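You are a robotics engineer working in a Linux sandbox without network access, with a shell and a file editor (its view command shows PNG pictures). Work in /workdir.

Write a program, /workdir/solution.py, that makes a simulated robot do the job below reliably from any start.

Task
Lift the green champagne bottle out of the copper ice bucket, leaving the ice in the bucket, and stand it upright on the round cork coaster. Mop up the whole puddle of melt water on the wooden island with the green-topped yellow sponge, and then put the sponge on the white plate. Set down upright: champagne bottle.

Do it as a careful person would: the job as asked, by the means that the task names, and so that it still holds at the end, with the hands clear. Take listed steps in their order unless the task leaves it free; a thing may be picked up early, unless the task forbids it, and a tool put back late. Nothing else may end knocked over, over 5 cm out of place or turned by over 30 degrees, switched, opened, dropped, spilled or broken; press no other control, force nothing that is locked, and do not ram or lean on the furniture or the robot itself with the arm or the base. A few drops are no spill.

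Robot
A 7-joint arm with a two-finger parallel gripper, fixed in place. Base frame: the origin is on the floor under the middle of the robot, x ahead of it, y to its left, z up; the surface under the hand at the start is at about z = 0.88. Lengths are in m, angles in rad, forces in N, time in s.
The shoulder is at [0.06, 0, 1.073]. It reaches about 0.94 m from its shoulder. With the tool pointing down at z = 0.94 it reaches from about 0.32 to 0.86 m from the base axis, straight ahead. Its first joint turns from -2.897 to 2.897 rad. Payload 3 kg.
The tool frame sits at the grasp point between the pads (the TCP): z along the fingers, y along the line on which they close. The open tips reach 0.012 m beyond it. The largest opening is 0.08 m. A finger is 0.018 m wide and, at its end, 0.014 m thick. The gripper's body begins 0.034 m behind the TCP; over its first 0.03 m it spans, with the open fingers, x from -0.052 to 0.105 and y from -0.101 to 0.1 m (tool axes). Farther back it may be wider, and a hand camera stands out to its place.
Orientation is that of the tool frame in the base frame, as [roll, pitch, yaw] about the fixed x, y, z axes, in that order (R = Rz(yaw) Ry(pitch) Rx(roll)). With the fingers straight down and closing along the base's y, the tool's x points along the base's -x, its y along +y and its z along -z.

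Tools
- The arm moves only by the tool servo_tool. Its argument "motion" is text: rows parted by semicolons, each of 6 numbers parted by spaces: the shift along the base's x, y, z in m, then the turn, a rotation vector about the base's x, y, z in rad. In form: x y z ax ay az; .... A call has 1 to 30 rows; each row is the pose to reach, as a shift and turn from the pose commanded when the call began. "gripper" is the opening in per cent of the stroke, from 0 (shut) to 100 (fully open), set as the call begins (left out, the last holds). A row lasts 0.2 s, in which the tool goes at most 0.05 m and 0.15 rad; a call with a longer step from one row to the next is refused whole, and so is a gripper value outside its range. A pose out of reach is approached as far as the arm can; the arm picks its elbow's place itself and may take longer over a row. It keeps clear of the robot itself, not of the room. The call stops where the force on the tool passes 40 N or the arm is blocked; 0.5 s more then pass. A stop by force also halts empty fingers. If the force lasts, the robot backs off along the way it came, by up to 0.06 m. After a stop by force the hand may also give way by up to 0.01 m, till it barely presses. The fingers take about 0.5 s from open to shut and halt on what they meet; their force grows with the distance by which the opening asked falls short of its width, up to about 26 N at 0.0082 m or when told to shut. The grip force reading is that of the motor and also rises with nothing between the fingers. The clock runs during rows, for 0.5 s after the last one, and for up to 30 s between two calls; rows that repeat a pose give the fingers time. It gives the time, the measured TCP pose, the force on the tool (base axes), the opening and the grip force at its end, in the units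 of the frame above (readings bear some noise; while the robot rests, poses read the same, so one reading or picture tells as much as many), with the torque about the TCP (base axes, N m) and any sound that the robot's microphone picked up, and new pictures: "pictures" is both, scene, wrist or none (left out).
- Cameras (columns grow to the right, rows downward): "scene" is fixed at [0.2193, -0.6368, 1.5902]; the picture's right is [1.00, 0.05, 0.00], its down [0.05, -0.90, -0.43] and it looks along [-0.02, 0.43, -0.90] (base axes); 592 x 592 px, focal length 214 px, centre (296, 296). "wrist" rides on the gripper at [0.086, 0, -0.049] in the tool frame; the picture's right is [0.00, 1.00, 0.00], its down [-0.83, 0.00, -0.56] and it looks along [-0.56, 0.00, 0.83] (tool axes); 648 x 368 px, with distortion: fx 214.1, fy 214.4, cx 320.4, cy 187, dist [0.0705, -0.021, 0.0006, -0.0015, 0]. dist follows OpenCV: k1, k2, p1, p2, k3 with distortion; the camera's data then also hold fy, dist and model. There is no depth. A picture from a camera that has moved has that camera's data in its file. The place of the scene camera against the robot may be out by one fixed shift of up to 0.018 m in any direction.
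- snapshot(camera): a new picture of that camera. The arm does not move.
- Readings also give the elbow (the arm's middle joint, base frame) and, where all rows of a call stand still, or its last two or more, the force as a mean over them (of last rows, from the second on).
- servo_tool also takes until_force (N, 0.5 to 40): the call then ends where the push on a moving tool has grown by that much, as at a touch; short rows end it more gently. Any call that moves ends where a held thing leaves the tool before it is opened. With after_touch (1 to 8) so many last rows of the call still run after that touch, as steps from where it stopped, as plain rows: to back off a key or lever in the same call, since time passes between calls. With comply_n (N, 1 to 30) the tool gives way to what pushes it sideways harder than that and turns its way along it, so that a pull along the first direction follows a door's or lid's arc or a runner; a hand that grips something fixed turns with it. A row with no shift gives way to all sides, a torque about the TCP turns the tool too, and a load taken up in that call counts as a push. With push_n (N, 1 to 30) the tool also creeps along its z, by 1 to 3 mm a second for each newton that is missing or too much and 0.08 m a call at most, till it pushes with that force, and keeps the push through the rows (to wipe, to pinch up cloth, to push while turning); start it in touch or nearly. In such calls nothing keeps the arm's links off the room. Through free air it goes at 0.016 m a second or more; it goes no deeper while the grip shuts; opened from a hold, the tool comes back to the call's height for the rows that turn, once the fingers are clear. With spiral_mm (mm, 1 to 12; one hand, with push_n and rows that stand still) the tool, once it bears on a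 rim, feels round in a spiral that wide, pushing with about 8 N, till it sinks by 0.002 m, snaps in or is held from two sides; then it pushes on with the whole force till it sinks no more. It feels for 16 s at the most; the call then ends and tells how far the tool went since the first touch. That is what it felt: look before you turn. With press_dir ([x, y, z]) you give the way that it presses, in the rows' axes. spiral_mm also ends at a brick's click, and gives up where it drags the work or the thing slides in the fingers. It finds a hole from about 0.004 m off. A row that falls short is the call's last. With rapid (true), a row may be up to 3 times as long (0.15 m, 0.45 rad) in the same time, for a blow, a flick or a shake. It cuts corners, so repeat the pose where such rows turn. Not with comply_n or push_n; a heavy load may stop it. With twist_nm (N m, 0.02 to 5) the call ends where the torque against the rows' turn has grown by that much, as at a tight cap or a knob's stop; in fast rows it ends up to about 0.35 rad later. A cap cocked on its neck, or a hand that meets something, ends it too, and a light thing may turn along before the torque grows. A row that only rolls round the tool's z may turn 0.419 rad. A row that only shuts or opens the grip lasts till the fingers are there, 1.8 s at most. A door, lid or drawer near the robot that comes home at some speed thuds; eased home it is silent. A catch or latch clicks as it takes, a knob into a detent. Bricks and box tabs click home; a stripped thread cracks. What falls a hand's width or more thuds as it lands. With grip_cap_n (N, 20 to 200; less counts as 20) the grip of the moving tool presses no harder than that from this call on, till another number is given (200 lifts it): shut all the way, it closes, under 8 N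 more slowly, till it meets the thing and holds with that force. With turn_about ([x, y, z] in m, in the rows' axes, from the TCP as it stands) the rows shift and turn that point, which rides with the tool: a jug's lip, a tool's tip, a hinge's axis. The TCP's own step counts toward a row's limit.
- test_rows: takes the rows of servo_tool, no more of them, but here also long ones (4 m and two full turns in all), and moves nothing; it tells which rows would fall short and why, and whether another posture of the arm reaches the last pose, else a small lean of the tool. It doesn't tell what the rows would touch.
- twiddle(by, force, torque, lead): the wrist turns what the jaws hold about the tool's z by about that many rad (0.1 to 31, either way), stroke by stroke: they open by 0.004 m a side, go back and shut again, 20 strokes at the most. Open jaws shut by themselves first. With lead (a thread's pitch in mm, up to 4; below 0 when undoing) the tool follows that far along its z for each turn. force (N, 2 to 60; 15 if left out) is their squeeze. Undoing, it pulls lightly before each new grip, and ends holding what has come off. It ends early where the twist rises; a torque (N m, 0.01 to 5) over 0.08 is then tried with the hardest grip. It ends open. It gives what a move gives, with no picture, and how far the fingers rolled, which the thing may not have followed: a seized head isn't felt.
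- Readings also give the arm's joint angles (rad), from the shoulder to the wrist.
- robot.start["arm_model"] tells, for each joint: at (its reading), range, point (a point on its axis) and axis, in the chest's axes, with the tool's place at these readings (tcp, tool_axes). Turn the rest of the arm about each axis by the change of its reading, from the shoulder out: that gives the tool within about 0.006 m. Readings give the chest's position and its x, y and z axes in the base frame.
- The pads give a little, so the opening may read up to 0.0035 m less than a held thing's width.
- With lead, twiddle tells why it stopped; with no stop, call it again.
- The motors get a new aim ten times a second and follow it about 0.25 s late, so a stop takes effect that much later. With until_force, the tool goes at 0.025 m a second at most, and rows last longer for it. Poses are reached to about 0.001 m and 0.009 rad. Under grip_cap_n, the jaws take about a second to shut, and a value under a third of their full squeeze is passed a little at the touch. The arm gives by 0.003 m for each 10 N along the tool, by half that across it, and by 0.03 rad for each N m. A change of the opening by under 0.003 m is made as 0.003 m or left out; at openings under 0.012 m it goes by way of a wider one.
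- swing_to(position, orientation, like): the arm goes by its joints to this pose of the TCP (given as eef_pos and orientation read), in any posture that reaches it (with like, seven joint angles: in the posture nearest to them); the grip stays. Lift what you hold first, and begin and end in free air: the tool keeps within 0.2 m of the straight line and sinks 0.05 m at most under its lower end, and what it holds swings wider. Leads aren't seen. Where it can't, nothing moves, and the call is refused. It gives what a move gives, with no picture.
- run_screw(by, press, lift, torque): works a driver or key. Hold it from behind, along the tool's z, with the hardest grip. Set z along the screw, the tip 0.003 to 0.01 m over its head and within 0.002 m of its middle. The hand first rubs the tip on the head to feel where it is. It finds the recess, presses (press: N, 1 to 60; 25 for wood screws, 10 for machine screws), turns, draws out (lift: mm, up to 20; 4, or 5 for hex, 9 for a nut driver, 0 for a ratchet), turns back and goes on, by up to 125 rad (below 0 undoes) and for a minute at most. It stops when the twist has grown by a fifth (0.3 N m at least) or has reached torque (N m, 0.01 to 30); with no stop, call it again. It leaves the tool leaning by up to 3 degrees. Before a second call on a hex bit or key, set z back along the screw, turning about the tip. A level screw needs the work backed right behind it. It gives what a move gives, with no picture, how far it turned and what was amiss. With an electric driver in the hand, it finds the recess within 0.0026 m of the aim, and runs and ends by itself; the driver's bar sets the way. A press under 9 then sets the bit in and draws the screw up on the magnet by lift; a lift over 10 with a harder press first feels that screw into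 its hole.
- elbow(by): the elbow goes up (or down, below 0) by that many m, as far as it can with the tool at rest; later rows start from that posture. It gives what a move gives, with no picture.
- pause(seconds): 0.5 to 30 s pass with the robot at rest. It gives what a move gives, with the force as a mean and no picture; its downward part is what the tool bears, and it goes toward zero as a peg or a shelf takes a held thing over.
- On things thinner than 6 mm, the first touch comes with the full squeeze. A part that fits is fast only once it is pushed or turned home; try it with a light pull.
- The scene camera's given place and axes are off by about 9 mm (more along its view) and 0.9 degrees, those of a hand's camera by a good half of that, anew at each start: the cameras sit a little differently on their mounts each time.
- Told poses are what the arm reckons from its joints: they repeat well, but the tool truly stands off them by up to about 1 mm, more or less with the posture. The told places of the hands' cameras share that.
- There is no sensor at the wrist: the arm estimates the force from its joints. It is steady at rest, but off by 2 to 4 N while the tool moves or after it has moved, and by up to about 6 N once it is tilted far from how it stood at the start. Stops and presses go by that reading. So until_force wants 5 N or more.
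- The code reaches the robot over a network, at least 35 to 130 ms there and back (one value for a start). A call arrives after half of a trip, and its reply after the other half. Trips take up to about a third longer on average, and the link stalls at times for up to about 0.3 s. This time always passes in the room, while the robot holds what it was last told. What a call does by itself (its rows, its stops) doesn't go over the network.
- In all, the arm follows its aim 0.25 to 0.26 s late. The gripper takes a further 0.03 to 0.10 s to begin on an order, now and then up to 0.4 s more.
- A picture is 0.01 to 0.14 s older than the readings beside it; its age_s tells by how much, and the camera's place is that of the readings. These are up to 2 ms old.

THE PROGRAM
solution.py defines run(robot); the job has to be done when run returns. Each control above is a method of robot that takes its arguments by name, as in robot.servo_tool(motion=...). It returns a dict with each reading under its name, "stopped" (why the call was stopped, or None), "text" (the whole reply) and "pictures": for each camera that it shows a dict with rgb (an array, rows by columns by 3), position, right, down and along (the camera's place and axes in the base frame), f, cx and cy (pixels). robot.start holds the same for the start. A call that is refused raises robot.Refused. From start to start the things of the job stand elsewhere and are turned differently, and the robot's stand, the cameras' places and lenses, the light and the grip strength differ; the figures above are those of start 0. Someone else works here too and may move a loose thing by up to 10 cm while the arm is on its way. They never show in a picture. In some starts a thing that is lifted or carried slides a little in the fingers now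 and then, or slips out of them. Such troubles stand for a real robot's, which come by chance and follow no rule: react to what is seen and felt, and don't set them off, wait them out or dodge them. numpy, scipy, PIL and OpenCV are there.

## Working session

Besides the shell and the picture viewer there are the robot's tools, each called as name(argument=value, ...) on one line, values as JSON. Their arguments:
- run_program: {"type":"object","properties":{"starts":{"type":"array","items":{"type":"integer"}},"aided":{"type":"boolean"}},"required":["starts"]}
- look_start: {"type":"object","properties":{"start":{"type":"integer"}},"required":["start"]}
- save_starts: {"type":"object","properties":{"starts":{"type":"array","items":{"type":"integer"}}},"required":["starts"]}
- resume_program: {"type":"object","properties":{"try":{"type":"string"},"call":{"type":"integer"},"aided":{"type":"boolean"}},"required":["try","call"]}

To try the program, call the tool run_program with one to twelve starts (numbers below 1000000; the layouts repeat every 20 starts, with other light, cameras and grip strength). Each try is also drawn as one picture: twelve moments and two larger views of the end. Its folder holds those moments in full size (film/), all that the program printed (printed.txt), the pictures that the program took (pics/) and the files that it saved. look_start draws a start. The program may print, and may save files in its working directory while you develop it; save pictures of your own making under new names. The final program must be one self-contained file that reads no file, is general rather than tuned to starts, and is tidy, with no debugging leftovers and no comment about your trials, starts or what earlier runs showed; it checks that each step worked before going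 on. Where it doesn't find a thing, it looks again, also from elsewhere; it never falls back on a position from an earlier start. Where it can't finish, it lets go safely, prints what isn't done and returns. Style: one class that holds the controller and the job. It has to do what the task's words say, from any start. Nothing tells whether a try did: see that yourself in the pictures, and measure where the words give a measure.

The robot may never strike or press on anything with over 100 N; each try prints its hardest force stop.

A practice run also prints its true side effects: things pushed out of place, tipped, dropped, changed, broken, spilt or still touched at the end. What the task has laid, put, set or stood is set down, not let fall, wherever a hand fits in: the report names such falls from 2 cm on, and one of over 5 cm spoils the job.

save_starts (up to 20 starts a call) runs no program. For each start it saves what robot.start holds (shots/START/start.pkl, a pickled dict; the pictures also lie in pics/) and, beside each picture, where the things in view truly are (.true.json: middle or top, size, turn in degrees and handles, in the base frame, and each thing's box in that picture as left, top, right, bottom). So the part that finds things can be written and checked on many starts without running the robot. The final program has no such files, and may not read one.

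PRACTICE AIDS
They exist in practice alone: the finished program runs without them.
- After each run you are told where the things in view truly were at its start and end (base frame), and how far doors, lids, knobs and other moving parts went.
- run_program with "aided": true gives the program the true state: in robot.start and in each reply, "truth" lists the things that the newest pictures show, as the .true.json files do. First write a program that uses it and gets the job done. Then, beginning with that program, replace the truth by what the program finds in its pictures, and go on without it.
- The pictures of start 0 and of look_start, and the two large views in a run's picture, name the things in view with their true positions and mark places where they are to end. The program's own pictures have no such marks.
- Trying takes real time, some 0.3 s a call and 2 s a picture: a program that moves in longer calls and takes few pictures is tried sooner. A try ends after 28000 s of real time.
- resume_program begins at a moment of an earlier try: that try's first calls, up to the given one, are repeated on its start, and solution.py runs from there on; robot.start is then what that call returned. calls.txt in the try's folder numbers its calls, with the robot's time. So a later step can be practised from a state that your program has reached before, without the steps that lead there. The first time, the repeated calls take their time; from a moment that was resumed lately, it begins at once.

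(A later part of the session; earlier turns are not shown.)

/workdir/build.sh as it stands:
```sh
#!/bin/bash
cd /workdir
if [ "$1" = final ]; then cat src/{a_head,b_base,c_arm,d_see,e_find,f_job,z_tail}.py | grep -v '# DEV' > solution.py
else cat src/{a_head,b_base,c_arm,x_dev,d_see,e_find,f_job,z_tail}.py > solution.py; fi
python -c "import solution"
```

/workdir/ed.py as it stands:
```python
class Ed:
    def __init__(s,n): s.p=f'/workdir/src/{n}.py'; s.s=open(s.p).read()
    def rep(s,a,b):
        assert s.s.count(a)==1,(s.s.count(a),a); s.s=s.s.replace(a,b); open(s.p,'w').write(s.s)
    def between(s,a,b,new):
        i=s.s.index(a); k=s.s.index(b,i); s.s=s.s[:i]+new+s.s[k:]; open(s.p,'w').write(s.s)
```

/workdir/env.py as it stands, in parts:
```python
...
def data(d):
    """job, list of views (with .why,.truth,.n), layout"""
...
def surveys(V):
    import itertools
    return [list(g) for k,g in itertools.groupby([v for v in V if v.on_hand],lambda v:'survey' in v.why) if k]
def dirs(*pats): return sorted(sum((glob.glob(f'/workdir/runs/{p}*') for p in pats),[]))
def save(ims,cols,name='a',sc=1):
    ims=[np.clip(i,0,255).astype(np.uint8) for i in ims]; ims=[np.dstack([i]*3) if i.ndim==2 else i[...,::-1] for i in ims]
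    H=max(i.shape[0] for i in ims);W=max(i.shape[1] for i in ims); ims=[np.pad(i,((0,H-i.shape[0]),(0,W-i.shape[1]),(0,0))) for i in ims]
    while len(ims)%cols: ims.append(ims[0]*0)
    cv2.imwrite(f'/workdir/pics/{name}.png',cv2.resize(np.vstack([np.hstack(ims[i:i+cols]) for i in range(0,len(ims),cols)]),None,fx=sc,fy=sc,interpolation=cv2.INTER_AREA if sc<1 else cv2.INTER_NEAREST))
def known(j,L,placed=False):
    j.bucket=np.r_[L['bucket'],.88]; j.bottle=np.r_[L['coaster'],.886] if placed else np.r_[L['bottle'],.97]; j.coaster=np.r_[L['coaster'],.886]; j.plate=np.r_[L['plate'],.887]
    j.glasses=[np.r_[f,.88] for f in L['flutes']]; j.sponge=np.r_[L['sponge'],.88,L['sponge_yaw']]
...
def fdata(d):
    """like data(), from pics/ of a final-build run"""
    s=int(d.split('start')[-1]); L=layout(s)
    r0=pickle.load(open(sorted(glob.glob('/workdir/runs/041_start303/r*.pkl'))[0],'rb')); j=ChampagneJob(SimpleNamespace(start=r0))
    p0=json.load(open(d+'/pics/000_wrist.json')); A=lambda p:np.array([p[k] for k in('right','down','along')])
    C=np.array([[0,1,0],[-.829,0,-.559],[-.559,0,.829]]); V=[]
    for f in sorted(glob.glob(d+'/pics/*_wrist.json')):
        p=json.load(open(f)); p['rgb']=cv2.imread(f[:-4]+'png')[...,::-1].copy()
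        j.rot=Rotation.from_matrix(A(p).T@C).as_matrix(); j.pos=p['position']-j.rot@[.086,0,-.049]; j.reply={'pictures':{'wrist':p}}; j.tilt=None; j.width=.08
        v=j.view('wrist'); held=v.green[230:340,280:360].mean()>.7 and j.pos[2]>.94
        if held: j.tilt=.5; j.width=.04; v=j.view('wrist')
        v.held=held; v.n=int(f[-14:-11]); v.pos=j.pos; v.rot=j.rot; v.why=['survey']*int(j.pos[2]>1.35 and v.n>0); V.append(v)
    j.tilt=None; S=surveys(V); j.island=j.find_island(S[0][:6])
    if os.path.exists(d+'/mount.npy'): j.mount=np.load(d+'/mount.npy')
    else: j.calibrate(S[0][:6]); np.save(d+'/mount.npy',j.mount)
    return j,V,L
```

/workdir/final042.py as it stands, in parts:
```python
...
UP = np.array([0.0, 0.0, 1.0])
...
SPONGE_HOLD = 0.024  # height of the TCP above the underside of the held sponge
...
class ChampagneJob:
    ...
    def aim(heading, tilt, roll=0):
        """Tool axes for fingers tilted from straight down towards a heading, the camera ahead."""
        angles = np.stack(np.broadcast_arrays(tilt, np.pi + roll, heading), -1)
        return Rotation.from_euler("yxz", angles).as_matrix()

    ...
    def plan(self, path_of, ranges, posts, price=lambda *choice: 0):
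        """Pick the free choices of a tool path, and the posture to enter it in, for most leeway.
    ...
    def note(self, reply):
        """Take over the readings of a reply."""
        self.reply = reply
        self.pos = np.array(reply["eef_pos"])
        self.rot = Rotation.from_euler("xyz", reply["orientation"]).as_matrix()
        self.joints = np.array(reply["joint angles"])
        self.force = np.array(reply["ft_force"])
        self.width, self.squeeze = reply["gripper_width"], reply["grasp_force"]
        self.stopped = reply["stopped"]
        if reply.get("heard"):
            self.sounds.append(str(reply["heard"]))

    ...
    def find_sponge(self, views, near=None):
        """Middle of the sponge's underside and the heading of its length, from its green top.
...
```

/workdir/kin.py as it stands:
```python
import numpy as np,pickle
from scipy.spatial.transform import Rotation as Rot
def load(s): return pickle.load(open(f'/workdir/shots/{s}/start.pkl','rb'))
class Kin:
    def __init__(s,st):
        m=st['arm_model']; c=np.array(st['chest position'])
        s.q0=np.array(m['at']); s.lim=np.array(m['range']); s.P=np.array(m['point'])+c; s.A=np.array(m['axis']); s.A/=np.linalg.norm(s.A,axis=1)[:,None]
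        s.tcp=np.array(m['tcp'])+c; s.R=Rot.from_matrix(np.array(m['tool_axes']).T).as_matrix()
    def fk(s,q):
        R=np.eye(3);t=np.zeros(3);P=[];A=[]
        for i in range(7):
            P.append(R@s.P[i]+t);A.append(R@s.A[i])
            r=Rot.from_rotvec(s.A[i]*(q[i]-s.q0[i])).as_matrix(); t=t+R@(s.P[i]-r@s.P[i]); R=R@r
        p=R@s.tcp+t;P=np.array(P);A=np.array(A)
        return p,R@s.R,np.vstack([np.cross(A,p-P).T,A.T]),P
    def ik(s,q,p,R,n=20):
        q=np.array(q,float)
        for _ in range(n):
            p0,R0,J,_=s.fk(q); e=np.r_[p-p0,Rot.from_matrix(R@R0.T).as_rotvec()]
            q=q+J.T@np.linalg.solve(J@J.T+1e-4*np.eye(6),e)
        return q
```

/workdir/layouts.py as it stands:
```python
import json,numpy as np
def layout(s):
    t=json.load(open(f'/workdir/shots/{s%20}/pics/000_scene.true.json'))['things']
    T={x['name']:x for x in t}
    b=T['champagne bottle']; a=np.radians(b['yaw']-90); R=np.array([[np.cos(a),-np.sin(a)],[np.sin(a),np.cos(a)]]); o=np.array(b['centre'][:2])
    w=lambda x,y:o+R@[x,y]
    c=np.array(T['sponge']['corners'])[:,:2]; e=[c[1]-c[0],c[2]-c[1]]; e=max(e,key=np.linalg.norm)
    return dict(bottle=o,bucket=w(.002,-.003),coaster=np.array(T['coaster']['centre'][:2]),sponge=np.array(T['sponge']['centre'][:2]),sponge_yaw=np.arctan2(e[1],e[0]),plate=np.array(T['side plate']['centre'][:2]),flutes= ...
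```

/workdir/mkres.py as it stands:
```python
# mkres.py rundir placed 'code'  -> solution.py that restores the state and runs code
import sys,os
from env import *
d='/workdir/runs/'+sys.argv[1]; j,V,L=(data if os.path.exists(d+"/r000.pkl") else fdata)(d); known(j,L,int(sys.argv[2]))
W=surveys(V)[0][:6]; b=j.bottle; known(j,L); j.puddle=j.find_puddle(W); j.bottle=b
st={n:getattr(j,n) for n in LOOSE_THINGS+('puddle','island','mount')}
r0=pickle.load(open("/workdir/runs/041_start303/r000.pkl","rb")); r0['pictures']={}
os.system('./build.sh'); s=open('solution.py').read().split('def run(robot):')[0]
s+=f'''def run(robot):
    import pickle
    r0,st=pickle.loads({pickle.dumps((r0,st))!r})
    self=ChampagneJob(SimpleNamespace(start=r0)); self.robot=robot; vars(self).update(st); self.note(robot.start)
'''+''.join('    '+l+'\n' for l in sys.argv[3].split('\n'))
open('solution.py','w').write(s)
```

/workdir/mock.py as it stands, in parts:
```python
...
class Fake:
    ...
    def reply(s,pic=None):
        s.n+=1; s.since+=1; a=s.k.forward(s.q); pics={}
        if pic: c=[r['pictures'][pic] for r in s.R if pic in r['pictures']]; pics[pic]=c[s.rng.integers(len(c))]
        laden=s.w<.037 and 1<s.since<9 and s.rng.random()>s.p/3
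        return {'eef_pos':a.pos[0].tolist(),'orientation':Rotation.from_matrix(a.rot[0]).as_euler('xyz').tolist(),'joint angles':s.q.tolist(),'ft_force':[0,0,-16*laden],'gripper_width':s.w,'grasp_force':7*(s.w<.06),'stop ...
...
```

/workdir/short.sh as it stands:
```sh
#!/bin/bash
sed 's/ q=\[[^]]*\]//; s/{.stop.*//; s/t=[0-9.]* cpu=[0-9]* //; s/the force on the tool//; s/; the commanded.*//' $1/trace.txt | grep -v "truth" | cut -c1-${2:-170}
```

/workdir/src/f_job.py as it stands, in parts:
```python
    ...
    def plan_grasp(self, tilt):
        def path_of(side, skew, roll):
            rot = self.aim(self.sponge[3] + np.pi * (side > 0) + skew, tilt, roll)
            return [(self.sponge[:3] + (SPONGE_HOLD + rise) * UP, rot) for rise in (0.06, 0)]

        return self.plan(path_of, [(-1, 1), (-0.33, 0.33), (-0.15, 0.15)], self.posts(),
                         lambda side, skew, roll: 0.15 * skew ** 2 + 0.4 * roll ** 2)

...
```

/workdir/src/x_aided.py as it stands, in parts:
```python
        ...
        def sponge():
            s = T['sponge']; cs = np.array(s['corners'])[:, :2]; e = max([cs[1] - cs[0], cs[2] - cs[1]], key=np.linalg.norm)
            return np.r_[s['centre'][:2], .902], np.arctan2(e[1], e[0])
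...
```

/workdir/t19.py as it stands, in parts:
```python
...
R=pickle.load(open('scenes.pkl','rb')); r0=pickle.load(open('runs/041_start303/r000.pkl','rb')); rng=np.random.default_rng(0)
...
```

View /workdir/pics/b.png

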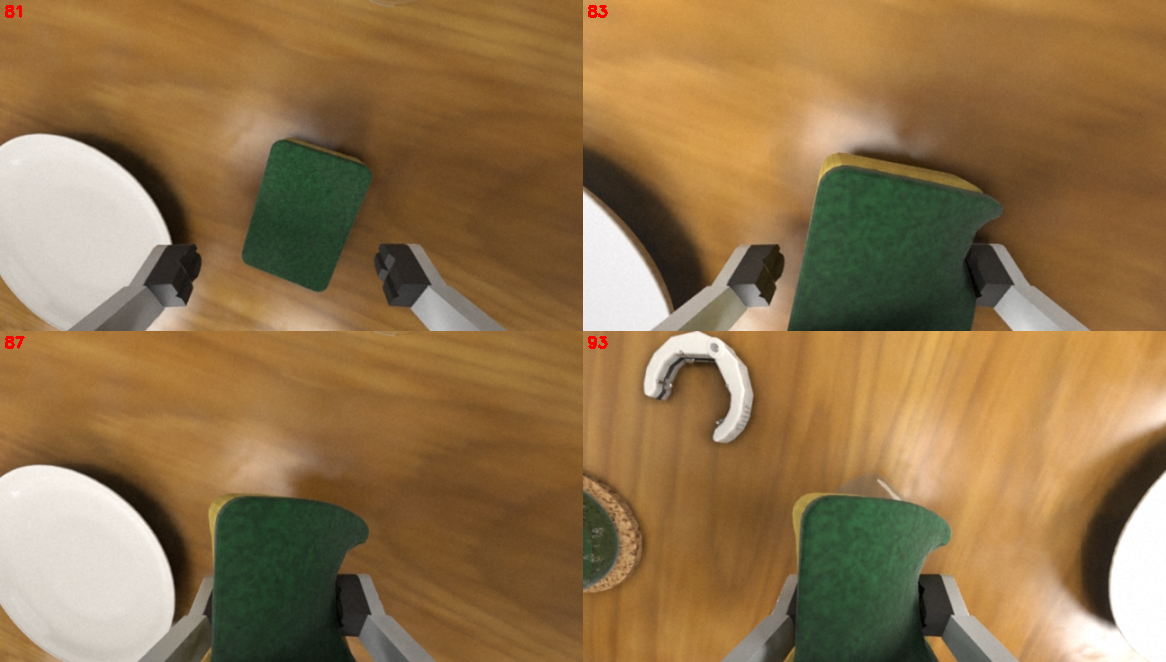

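View /workdir/pics/a.png

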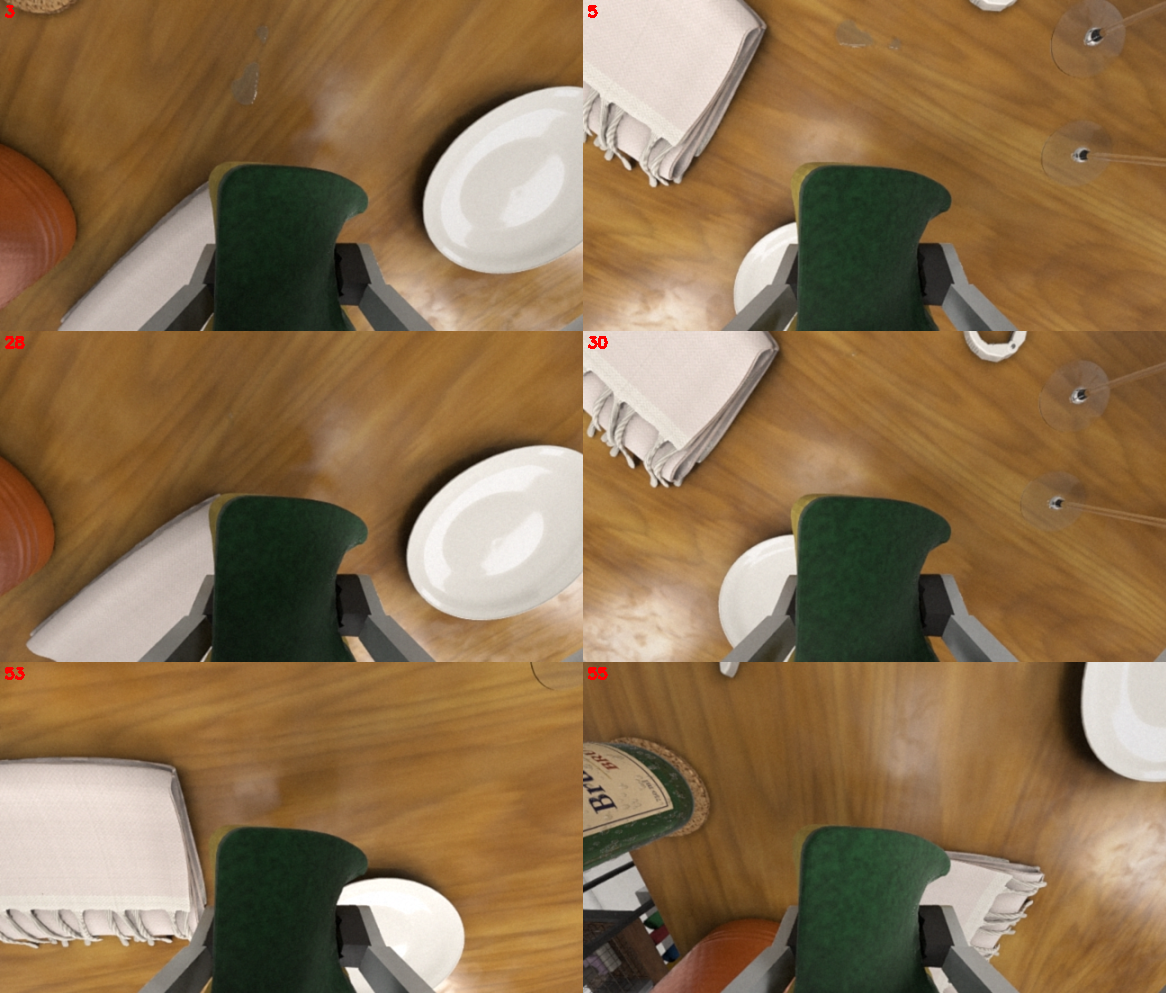

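```bash
cd /workdir && cat > t20.py <<'EOF'
from env import *
import re
for d in dirs('034','035','041','042'):
    dev=os.path.exists(d+'/r000.pkl'); j,V,L=(data if dev else fdata)(d); known(j,L,True)
    v=next(v for v in V if v.on_hand and not v.held and abs((v.reply['eef_pos'] if dev else v.pos)[2]-.964)<.004); pos=np.array(v.reply['eef_pos'] if dev else v.pos)
    s=j.find_sponge([v],j.sponge); y=L['sponge_yaw']; R=np.array([[np.cos(y),np.sin(y)],[-np.sin(y),np.cos(y)]]); w=lambda a:(a+np.pi/2)%np.pi-np.pi/2
    print(d[-6:],'tcp',(1000*R@(pos[:2]-L['sponge'])).round(),'skew %.2f roll %.2f'%(w(np.arctan2(v.axes[0,1],v.axes[0,0])+np.pi/2-y),v.axes[0,2]),'close',None if s is None else ((1000*R@(s[:2]-L['sponge'])).round(),round(w(s[3]-y),2).item()))
EOF
python t20.py
```

```text
art401 tcp [-2.  1.] skew 0.19 roll -0.09 close (array([-0., -1.]), 0.0)
art402 tcp [-1. -0.] skew -0.20 roll 0.12 close (array([1., 1.]), -0.0)
art403 tcp [ 1. -0.] skew 0.09 roll -0.10 close (array([1., 1.]), 0.01)
art406 tcp [-0.  0.] skew -0.32 roll 0.14 close (array([-1.,  1.]), -0.0)
art407 tcp [-0.  0.] skew -0.12 roll 0.03 close (array([-0., -1.]), -0.01)
art408 tcp [-2.  2.] skew -0.07 roll 0.06 close (array([0., 2.]), -0.0)
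art409 tcp [-1. -0.] skew 0.08 roll -0.02 close (array([1., 1.]), 0.0)
art411 tcp [-1.  0.] skew -0.12 roll 0.05 close (array([-1., -1.]), 0.0)
art412 tcp [ 1. -1.] skew -0.32 roll 0.15 close (array([2., 1.]), -0.0)
art414 tcp [-2.  0.] skew -0.01 roll -0.01 close (array([1., 1.]), 0.01)
art415 tcp [ 1. -0.] skew 0.27 roll -0.06 close (array([1., 1.]), -0.01)
art418 tcp [0. 0.] skew -0.13 roll 0.05 close (array([-1., -1.]), -0.0)
t12014 tcp [-0.  2.] skew -0.01 roll -0.02 close (array([1., 2.]), -0.0)
t18010 tcp [-1. -1.] skew -0.14 roll 0.04 close (array([ 2., -1.]), 0.0)
t27019 tcp [-3. -1.] skew -0.11 roll 0.05 close (array([ 2., -2.]), 0.01)
t35000 tcp [-1. -0.] skew -0.03 roll -0.05 close (array([1., 1.]), 0.0)
t46013 tcp [-1. -0.] skew 0.00 roll -0.00 close (array([ 3., -1.]), -0.0)
t52004 tcp [-1.  1.] skew 0.29 roll -0.15 close (array([1., 1.]), 0.0)
t59009 tcp [-1. -1.] skew 0.09 roll -0.01 close (array([-3.,  1.]), 0.0)
t64017 tcp [-1. -0.] skew 0.03 roll 0.00 close (array([-1., -1.]), 0.01)
t70008 tcp [-0.  1.] skew -0.11 roll 0.05 close (array([1., 1.]), -0.01)
t73005 tcp [-3. -2.] skew 0.04 roll -0.02 close (array([ 1., -0.]), -0.01)
t88011 tcp [-0.  0.] skew -0.12 roll 0.03 close (array([ 6., -1.]), -0.01)
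t91016 tcp [-1.  1.] skew 0.05 roll -0.03 close (array([1., 2.]), 0.01)
t14015 tcp [-2. -0.] skew 0.26 roll -0.04 close (array([-1.,  1.]), -0.01)
t29007 tcp [ 0. -1.] skew -0.14 roll 0.05 close (array([-0., -2.]), -0.01)
art303 tcp [ 1. -2.] skew 0.04 roll -0.01 close (array([-8.,  1.]), 0.0)
art318 tcp [-0. -1.] skew -0.17 roll 0.05 close (array([-1., -1.]), -0.01)
t37002 tcp [-1. -2.] skew -0.33 roll 0.15 close (array([1., 0.]), 0.0)
art403 tcp [-0. -0.] skew 0.09 roll -0.10 close (array([1., 1.]), 0.01)
t47018 tcp [-1. -0.] skew -0.12 roll 0.08 close (array([-1., -2.]), -0.01)
t55006 tcp [-0.  1.] skew -0.33 roll 0.13 close (array([-0.,  1.]), -0.01)
t68012 tcp [ 0. -1.] skew -0.33 roll 0.14 close (array([1., 1.]), -0.0)
t73005 tcp [-4. -2.] skew -0.00 roll -0.01 close (array([ 1., -1.]), -0.01)
t82001 tcp [-2. -0.] skew 0.20 roll -0.10 close (array([-0., -1.]), 0.0)
t93003 tcp [-2.  1.] skew 0.00 roll -0.00 close (array([-4.,  2.]), -0.0)Traceback (most recent call last):
  File "/workdir/t20.py", line 5, in <module>
    v=next(v for v in V if v.on_hand and not v.held and abs((v.reply['eef_pos'] if dev else v.pos)[2]-.964)<.004); pos=np.array(v.reply['eef_pos'] if dev else v.pos)
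StopIteration
```

```bash
cd /workdir && sed -i "s/held=v.green\[230:340,280:360\].mean()>.7/held=v.green[230:365,280:360].mean()>.9/" env.py && sed -i "s/dirs('034','035','041','042')/dirs('042')/" t20.py && python t20.py; python - <<'EOF'
from env import *
import env
env.VERB=True
j,V,L=fdata('/workdir/runs/042_start502304'); known(j,L,True); print(L['sponge'],L['sponge_yaw'],j.mount)
for S in surveys(V): print(j.find_sponge(S))
EOF
```

```text
501200 tcp [ 1. -1.] skew 0.01 roll -0.02 close (array([2., 1.]), -0.01)
502304 tcp [ 0. -0.] skew 0.30 roll -0.15 close (array([2., 1.]), -0.0)
503408 tcp [-1.  0.] skew -0.00 roll -0.02 close (array([-1., -1.]), 0.01)
504509 tcp [-2.  2.] skew 0.07 roll -0.02 close (array([-1.,  2.]), -0.0)
505610 tcp [0. 1.] skew -0.07 roll 0.03 close (array([-0., -1.]), 0.01)
[0.497 0.535] 0.8166379968277165 [ 0.002 -0.001  0.011  0.01   0.008 -0.003]
   sponge 0.88 [0.093 0.063] [0.497 0.534]
   sponge 0.887 [0.092 0.062] [0.497 0.529]
   sponge 0.894 [0.091 0.061] [0.496 0.524]
   sponge 0.901 [0.09  0.061] [0.494 0.519]
   sponge 0.908 [0.089 0.06 ] [0.493 0.515]
[0.497 0.534 0.88  0.82 ]
   sponge 0.88 [0.093 0.063] [0.498 0.534]
   sponge 0.887 [0.092 0.062] [0.497 0.529]
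   sponge 0.894 [0.091 0.061] [0.496 0.524]
   sponge 0.901 [0.09  0.061] [0.495 0.52 ]
   sponge 0.908 [0.089 0.06 ] [0.494 0.514]
[0.498 0.534 0.88  0.82 ]Traceback (most recent call last):
  File "/workdir/t20.py", line 5, in <module>
    v=next(v for v in V if v.on_hand and not v.held and abs((v.reply['eef_pos'] if dev else v.pos)[2]-.964)<.004); pos=np.array(v.reply['eef_pos'] if dev else v.pos)
StopIteration
```

```bash
cd /workdir && cat > t21.py <<'EOF'
from env import *
ims=[]
for d in dirs(*sys.argv[1:]):
    j,V,L=data(d); v=next(v for v in V if v.on_hand and not v.held and abs(v.reply['eef_pos'][2]-.904)<.004)
    y=L['sponge_yaw']; w=lambda a:(a+np.pi/2)%np.pi-np.pi/2; rot=Rotation.from_euler('xyz',v.reply['orientation']).as_matrix(); n=np.array([-np.sin(y),np.cos(y),0]); n*=np.sign(n@rot[:,1])
    sk=w(np.arctan2(v.axes[0,1],v.axes[0,0])+np.pi/2-y)
    if abs(sk)<.18: continue
    im=v.rgb[130:,130:510].astype(np.uint8).copy(); cv2.putText(im,'%s sk%.2f r%.2f tip%.1f tcp%.1f'%(d[-5:],sk,v.axes[0,2],12*rot[:,2]@n,1000*(v.reply['eef_pos'][:2]-L['sponge'])@n[:2]),(3,14),0,.5,(255,255,255),1); ims.append(im)
save(ims,4)
EOF
python t21.py 034 035 041
```

```text
(no output)
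```

View /workdir/pics/a.png

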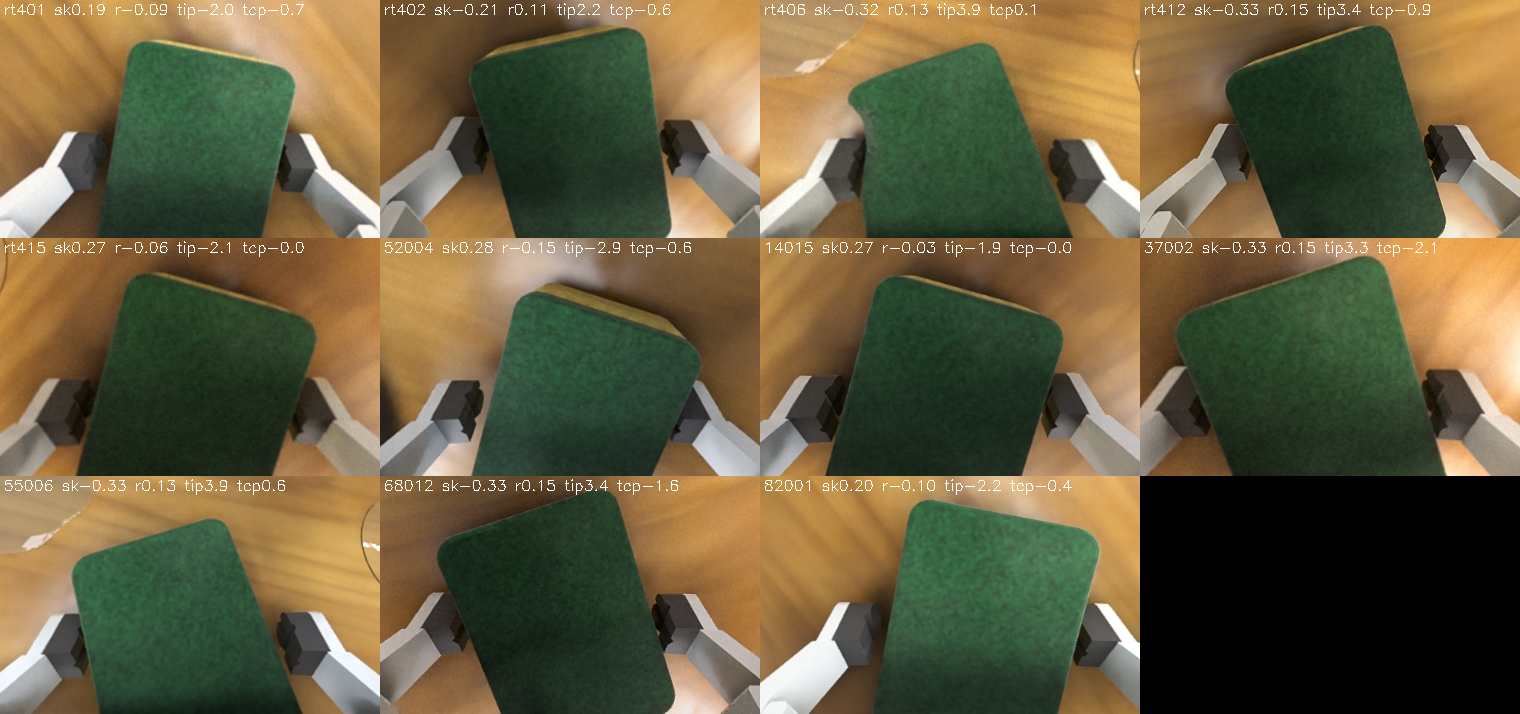

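```bash
cd /workdir && cat > e4.py <<'EOF'
from ed import Ed
e=Ed('f_job')
e.between('    def plan_grasp(self, tilt):','        return self.plan(path_of, [(-1, 1)','''    def plan_grasp(self, tilt):
        """A path straight down on the sponge, with its width centred between the finger tips."""
        across = self.aim(self.sponge[3], 0)[:, 1]

        def path_of(side, skew, roll):
            rot = self.aim(self.sponge[3] + np.pi * (side > 0) + skew, tilt, roll)
            spot = self.sponge[:3] - 0.01 * (rot[..., 2] @ across)[..., None] * across
            return [(spot + (SPONGE_HOLD + rise) * UP, rot) for rise in (0.06, 0)]

''')
EOF
python e4.py; python mkres.py 042_start506711 1 'self.bottle=np.array([.447,-.215,.886])
self.leave_bottle()
self.survey("bottle")
print(self.stand_bottle(), self.sounds)
raise SystemError("harness")'
```

```text
(no output)
```

resume_program(try="042_start506711", call=35)

```text
start 506711: the program crashed; ended at 207 s after 53 calls; force stops 0; side effects: none; picture: runs/048_start506711/film.png
truly, at the start (base frame, m): champagne bottle middle [0.371, -0.39, 1.12], turned 90.0 degrees; coaster middle [0.411, -0.152, 0.883], turned 171.0 degrees; sponge middle [0.802, 0.128, 0.896]; side plate middle [0.922, -0.104, 0.89], turned 61.0 degrees; foil hood middle [0.376, -0.389, 1.273], turned 90.0 degrees; right bucket ring handle middle [0.381, -0.272, 1.033], turned to 0.1 degrees (shut 0.0, open 150.0); copper ice bucket middle [0.372, -0.393, 0.993], turned 86.0 degrees; ice cube middle [0.404, -0.337, 0.944], turned 155.0 degrees; ice cube middle [0.361, -0.328, 0.948], turned -168.0 degrees; ice cube middle [0.329, -0.351, 0.948], turned -168.0 degrees; ice cube middle [0.432, -0.405, 0.937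], turned 80.0 degrees; ice cube middle [0.417, -0.353, 0.905], turned 127.0 degrees; champagne flute middle [0.401, 0.115, 1.023], turned 90.0 degrees; ice cube middle [0.389, -0.374, 0.905], turned 127.0 degrees; ice cube middle [0.345, -0.351, 0.905], turned 127.0 degrees; ice cube middle [0.421, -0.396, 0.901], turned 42.0 degrees
truly, at the end (base frame, m): champagne bottle middle [0.404, -0.138, 1.036], turned 123.0 degrees; coaster middle [0.41, -0.151, 0.883], turned 172.0 degrees; sponge middle [0.802, 0.128, 0.896]; side plate middle [0.922, -0.104, 0.89], turned 61.0 degrees; foil hood middle [0.407, -0.134, 1.189], turned 123.0 degrees
truly, parts that move: right bucket ring handle turns from 0 (shut) to 150 (open) degrees: 0.1 at the start, 0.1 to 0.1 on the way, 0.1 at the end; foil cutter jaw turns from 0 (shut) to 22 (open) degrees: -0 at the start, -0 to -0 on the way, -0 at the end; left island drawer slides from 0 (shut) to 330 (open) mm: 0 at the start, 0 to 0 on the way, 0 at the end
True []
Traceback (most recent call last):
  File "solution.py", line 1127, in run
    raise SystemError("harness")
SystemError: harness
```

```bash
cd /workdir && ./short.sh runs/048_start506711 150 | grep -vE "look_from|scores|   sponge|^enter 0.[01][0-9]* \[[^]]{25,}\]|found (glass|plate|sponge|bucket)"
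```

```text
  [0] __init__<run<<module> p=[0.1003 0.5025 1.2491] F=[0.0 0.0 0.0] w=0.0799 g=0.0 room=  
  [1] run<<module><_run_code p=[0.4386 -0.2213 1.1132] F=[-0.7 -2.4 -0.4] w=0.0342 g=38.6 room=0.036  
  [2] grip<leave_bottle p=[0.439 -0.2222 1.1141] F=[0.9 -2.5 -1.6] w=0.08 g=0.2 room=0.036  
leave 4 [0.036 0.036 0.036 0.036 0.036]
  [3] glide<leave_bottle p=[0.4953 -0.1708 1.1138] F=[-0.9 0.3 -2.0] w=0.08 g=0.1 room=0.037  
  [4] glide<leave_bottle p=[0.5063 -0.1624 1.2805] F=[-2.2 -0.1 -3.0] w=0.08 g=0.1 room=0.076  
found bottle [0.483, -0.217, 0.886]
found coaster [0.413, -0.152, 0.886]
enter 0.045 [-2.437 -0.385] [ 0.07  0.51 -0.04  1.56 -1.02  2.32 -0.86]
  [19] swing<enter<move_bottle p=[0.6099 -0.1012 1.3619] F=[-0.7 -1.6 -0.1] w=0.08 g=0.1 room=0.088  
  [20] swing<enter<move_bottle p=[0.6073 -0.1123 1.2405] F=[-0.2 0.6 0.1] w=0.08 g=0.0 room=0.100  
  [21] swing<enter<move_bottle p=[0.5475 -0.1622 1.1398] F=[-0.8 2.3 -2.2] w=0.08 g=0.1 room=0.046  
  [22] look<move_bottle p=[0.5475 -0.1621 1.1397] F=[-0.8 2.3 -2.1] w=0.08 g=0.0 room=0.045  
  [23] look<move_bottle p=[0.5475 -0.1621 1.1398] F=[-0.8 2.4 -2.1] w=0.08 g=0.1 room=0.045  
bottle seen [ 0.48395858 -0.21621473  0.886     ]
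  [24] glide<move_bottle p=[0.4677 -0.2298 1.1103] F=[-0.6 -0.3 -3.0] w=0.08 g=0.0 room=0.042  
  [25] grip<lift_off p=[0.4684 -0.2303 1.1103] F=[1.7 -1.1 -2.6] w=0.0323 g=44.4 room=0.042  
  [26] glide<lift_off p=[0.4811 -0.2184 1.1253] F=[-0.8 0.6 -20.2] w=0.0323 g=43.5 room=0.053  
  [27] glide<lift_off p=[0.4995 -0.2029 1.1482] F=[-0.8 0.3 -18.9] w=0.0323 g=43.6 room=0.052  
  [28] glide<reach p=[0.4998 -0.2031 1.1429] F=[-1.1 -0.2 -17.5] w=0.0323 g=43.8 room=0.052  
  [29] glide<reach p=[0.4336 -0.1446 1.1423] F=[0.6 -0.6 -17.9] w=0.0323 g=44.2 room=0.059  
  [30] glide<reach p=[0.4327 -0.1445 1.1431] F=[0.8 -0.6 -18.5] w=0.0323 g=43.7 room=0.058  
  [31] glide<reach p=[0.4335 -0.1459 1.1285] F=[0.8 0.3 -19.4] w=0.0323 g=44.0 room=0.058  
  [32] look<follow_coaster p=[0.4335 -0.1459 1.1285] F=[0.9 0.3 -19.3] w=0.0323 g=43.7 room=0.057  
scene coaster [ 0.43759369 -0.15269571  0.886     ] None
  [33] glide<set_down p=[0.4334 -0.1445 1.1289] F=[1.1 0.4 -19.3] w=0.0323 g=44.0 room=0.057  
  [34] glide<set_down p=[0.3983 -0.1569 1.1185] F=[-1.0 0.2 -19.5] w=0.0323 g=43.8 room=0.052  
  [35] set_down<move_bottle p=[0.3982 -0.1562 1.1166] F=[-1.2 -0.2 -19.4] w=0.0323 g=44.3 room=0.051  
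  [36] set_down<move_bottle p=[0.3973 -0.1567 1.1159] F=[-1.6 -0.2 -16.4] w=0.0323 g=43.2 room=0.051  
  [37] set_down<move_bottle p=[0.3972 -0.1567 1.1159] F=[-2.1 0.0 -11.4] w=0.0323 g=43.8 room=0.051  
  [38] set_down<move_bottle p=[0.3967 -0.1566 1.1158] F=[-3.0 0.7 -1.1] w=0.0323 g=43.5 room=0.051  
  [39] grip<leave_bottle p=[0.3967 -0.1566 1.1156] F=[-1.4 -0.1 -3.0] w=0.08 g=0.1 room=0.051  
leave 4 [0.051 0.051 0.051 0.051 0.051]
  [40] glide<leave_bottle p=[0.4687 -0.1333 1.1161] F=[-0.7 -0.6 -1.6] w=0.08 g=0.1 room=0.061  
  [41] glide<leave_bottle p=[0.4823 -0.1285 1.2815] F=[-1.3 0.7 -3.3] w=0.08 g=0.0 room=0.067  
found bottle [0.405, -0.138, 0.886]
found coaster [0.412, -0.149, 0.886]
```

```bash
cd /workdir && ./build.sh && cp -r src src_bak049
```

```text
(no output)
```

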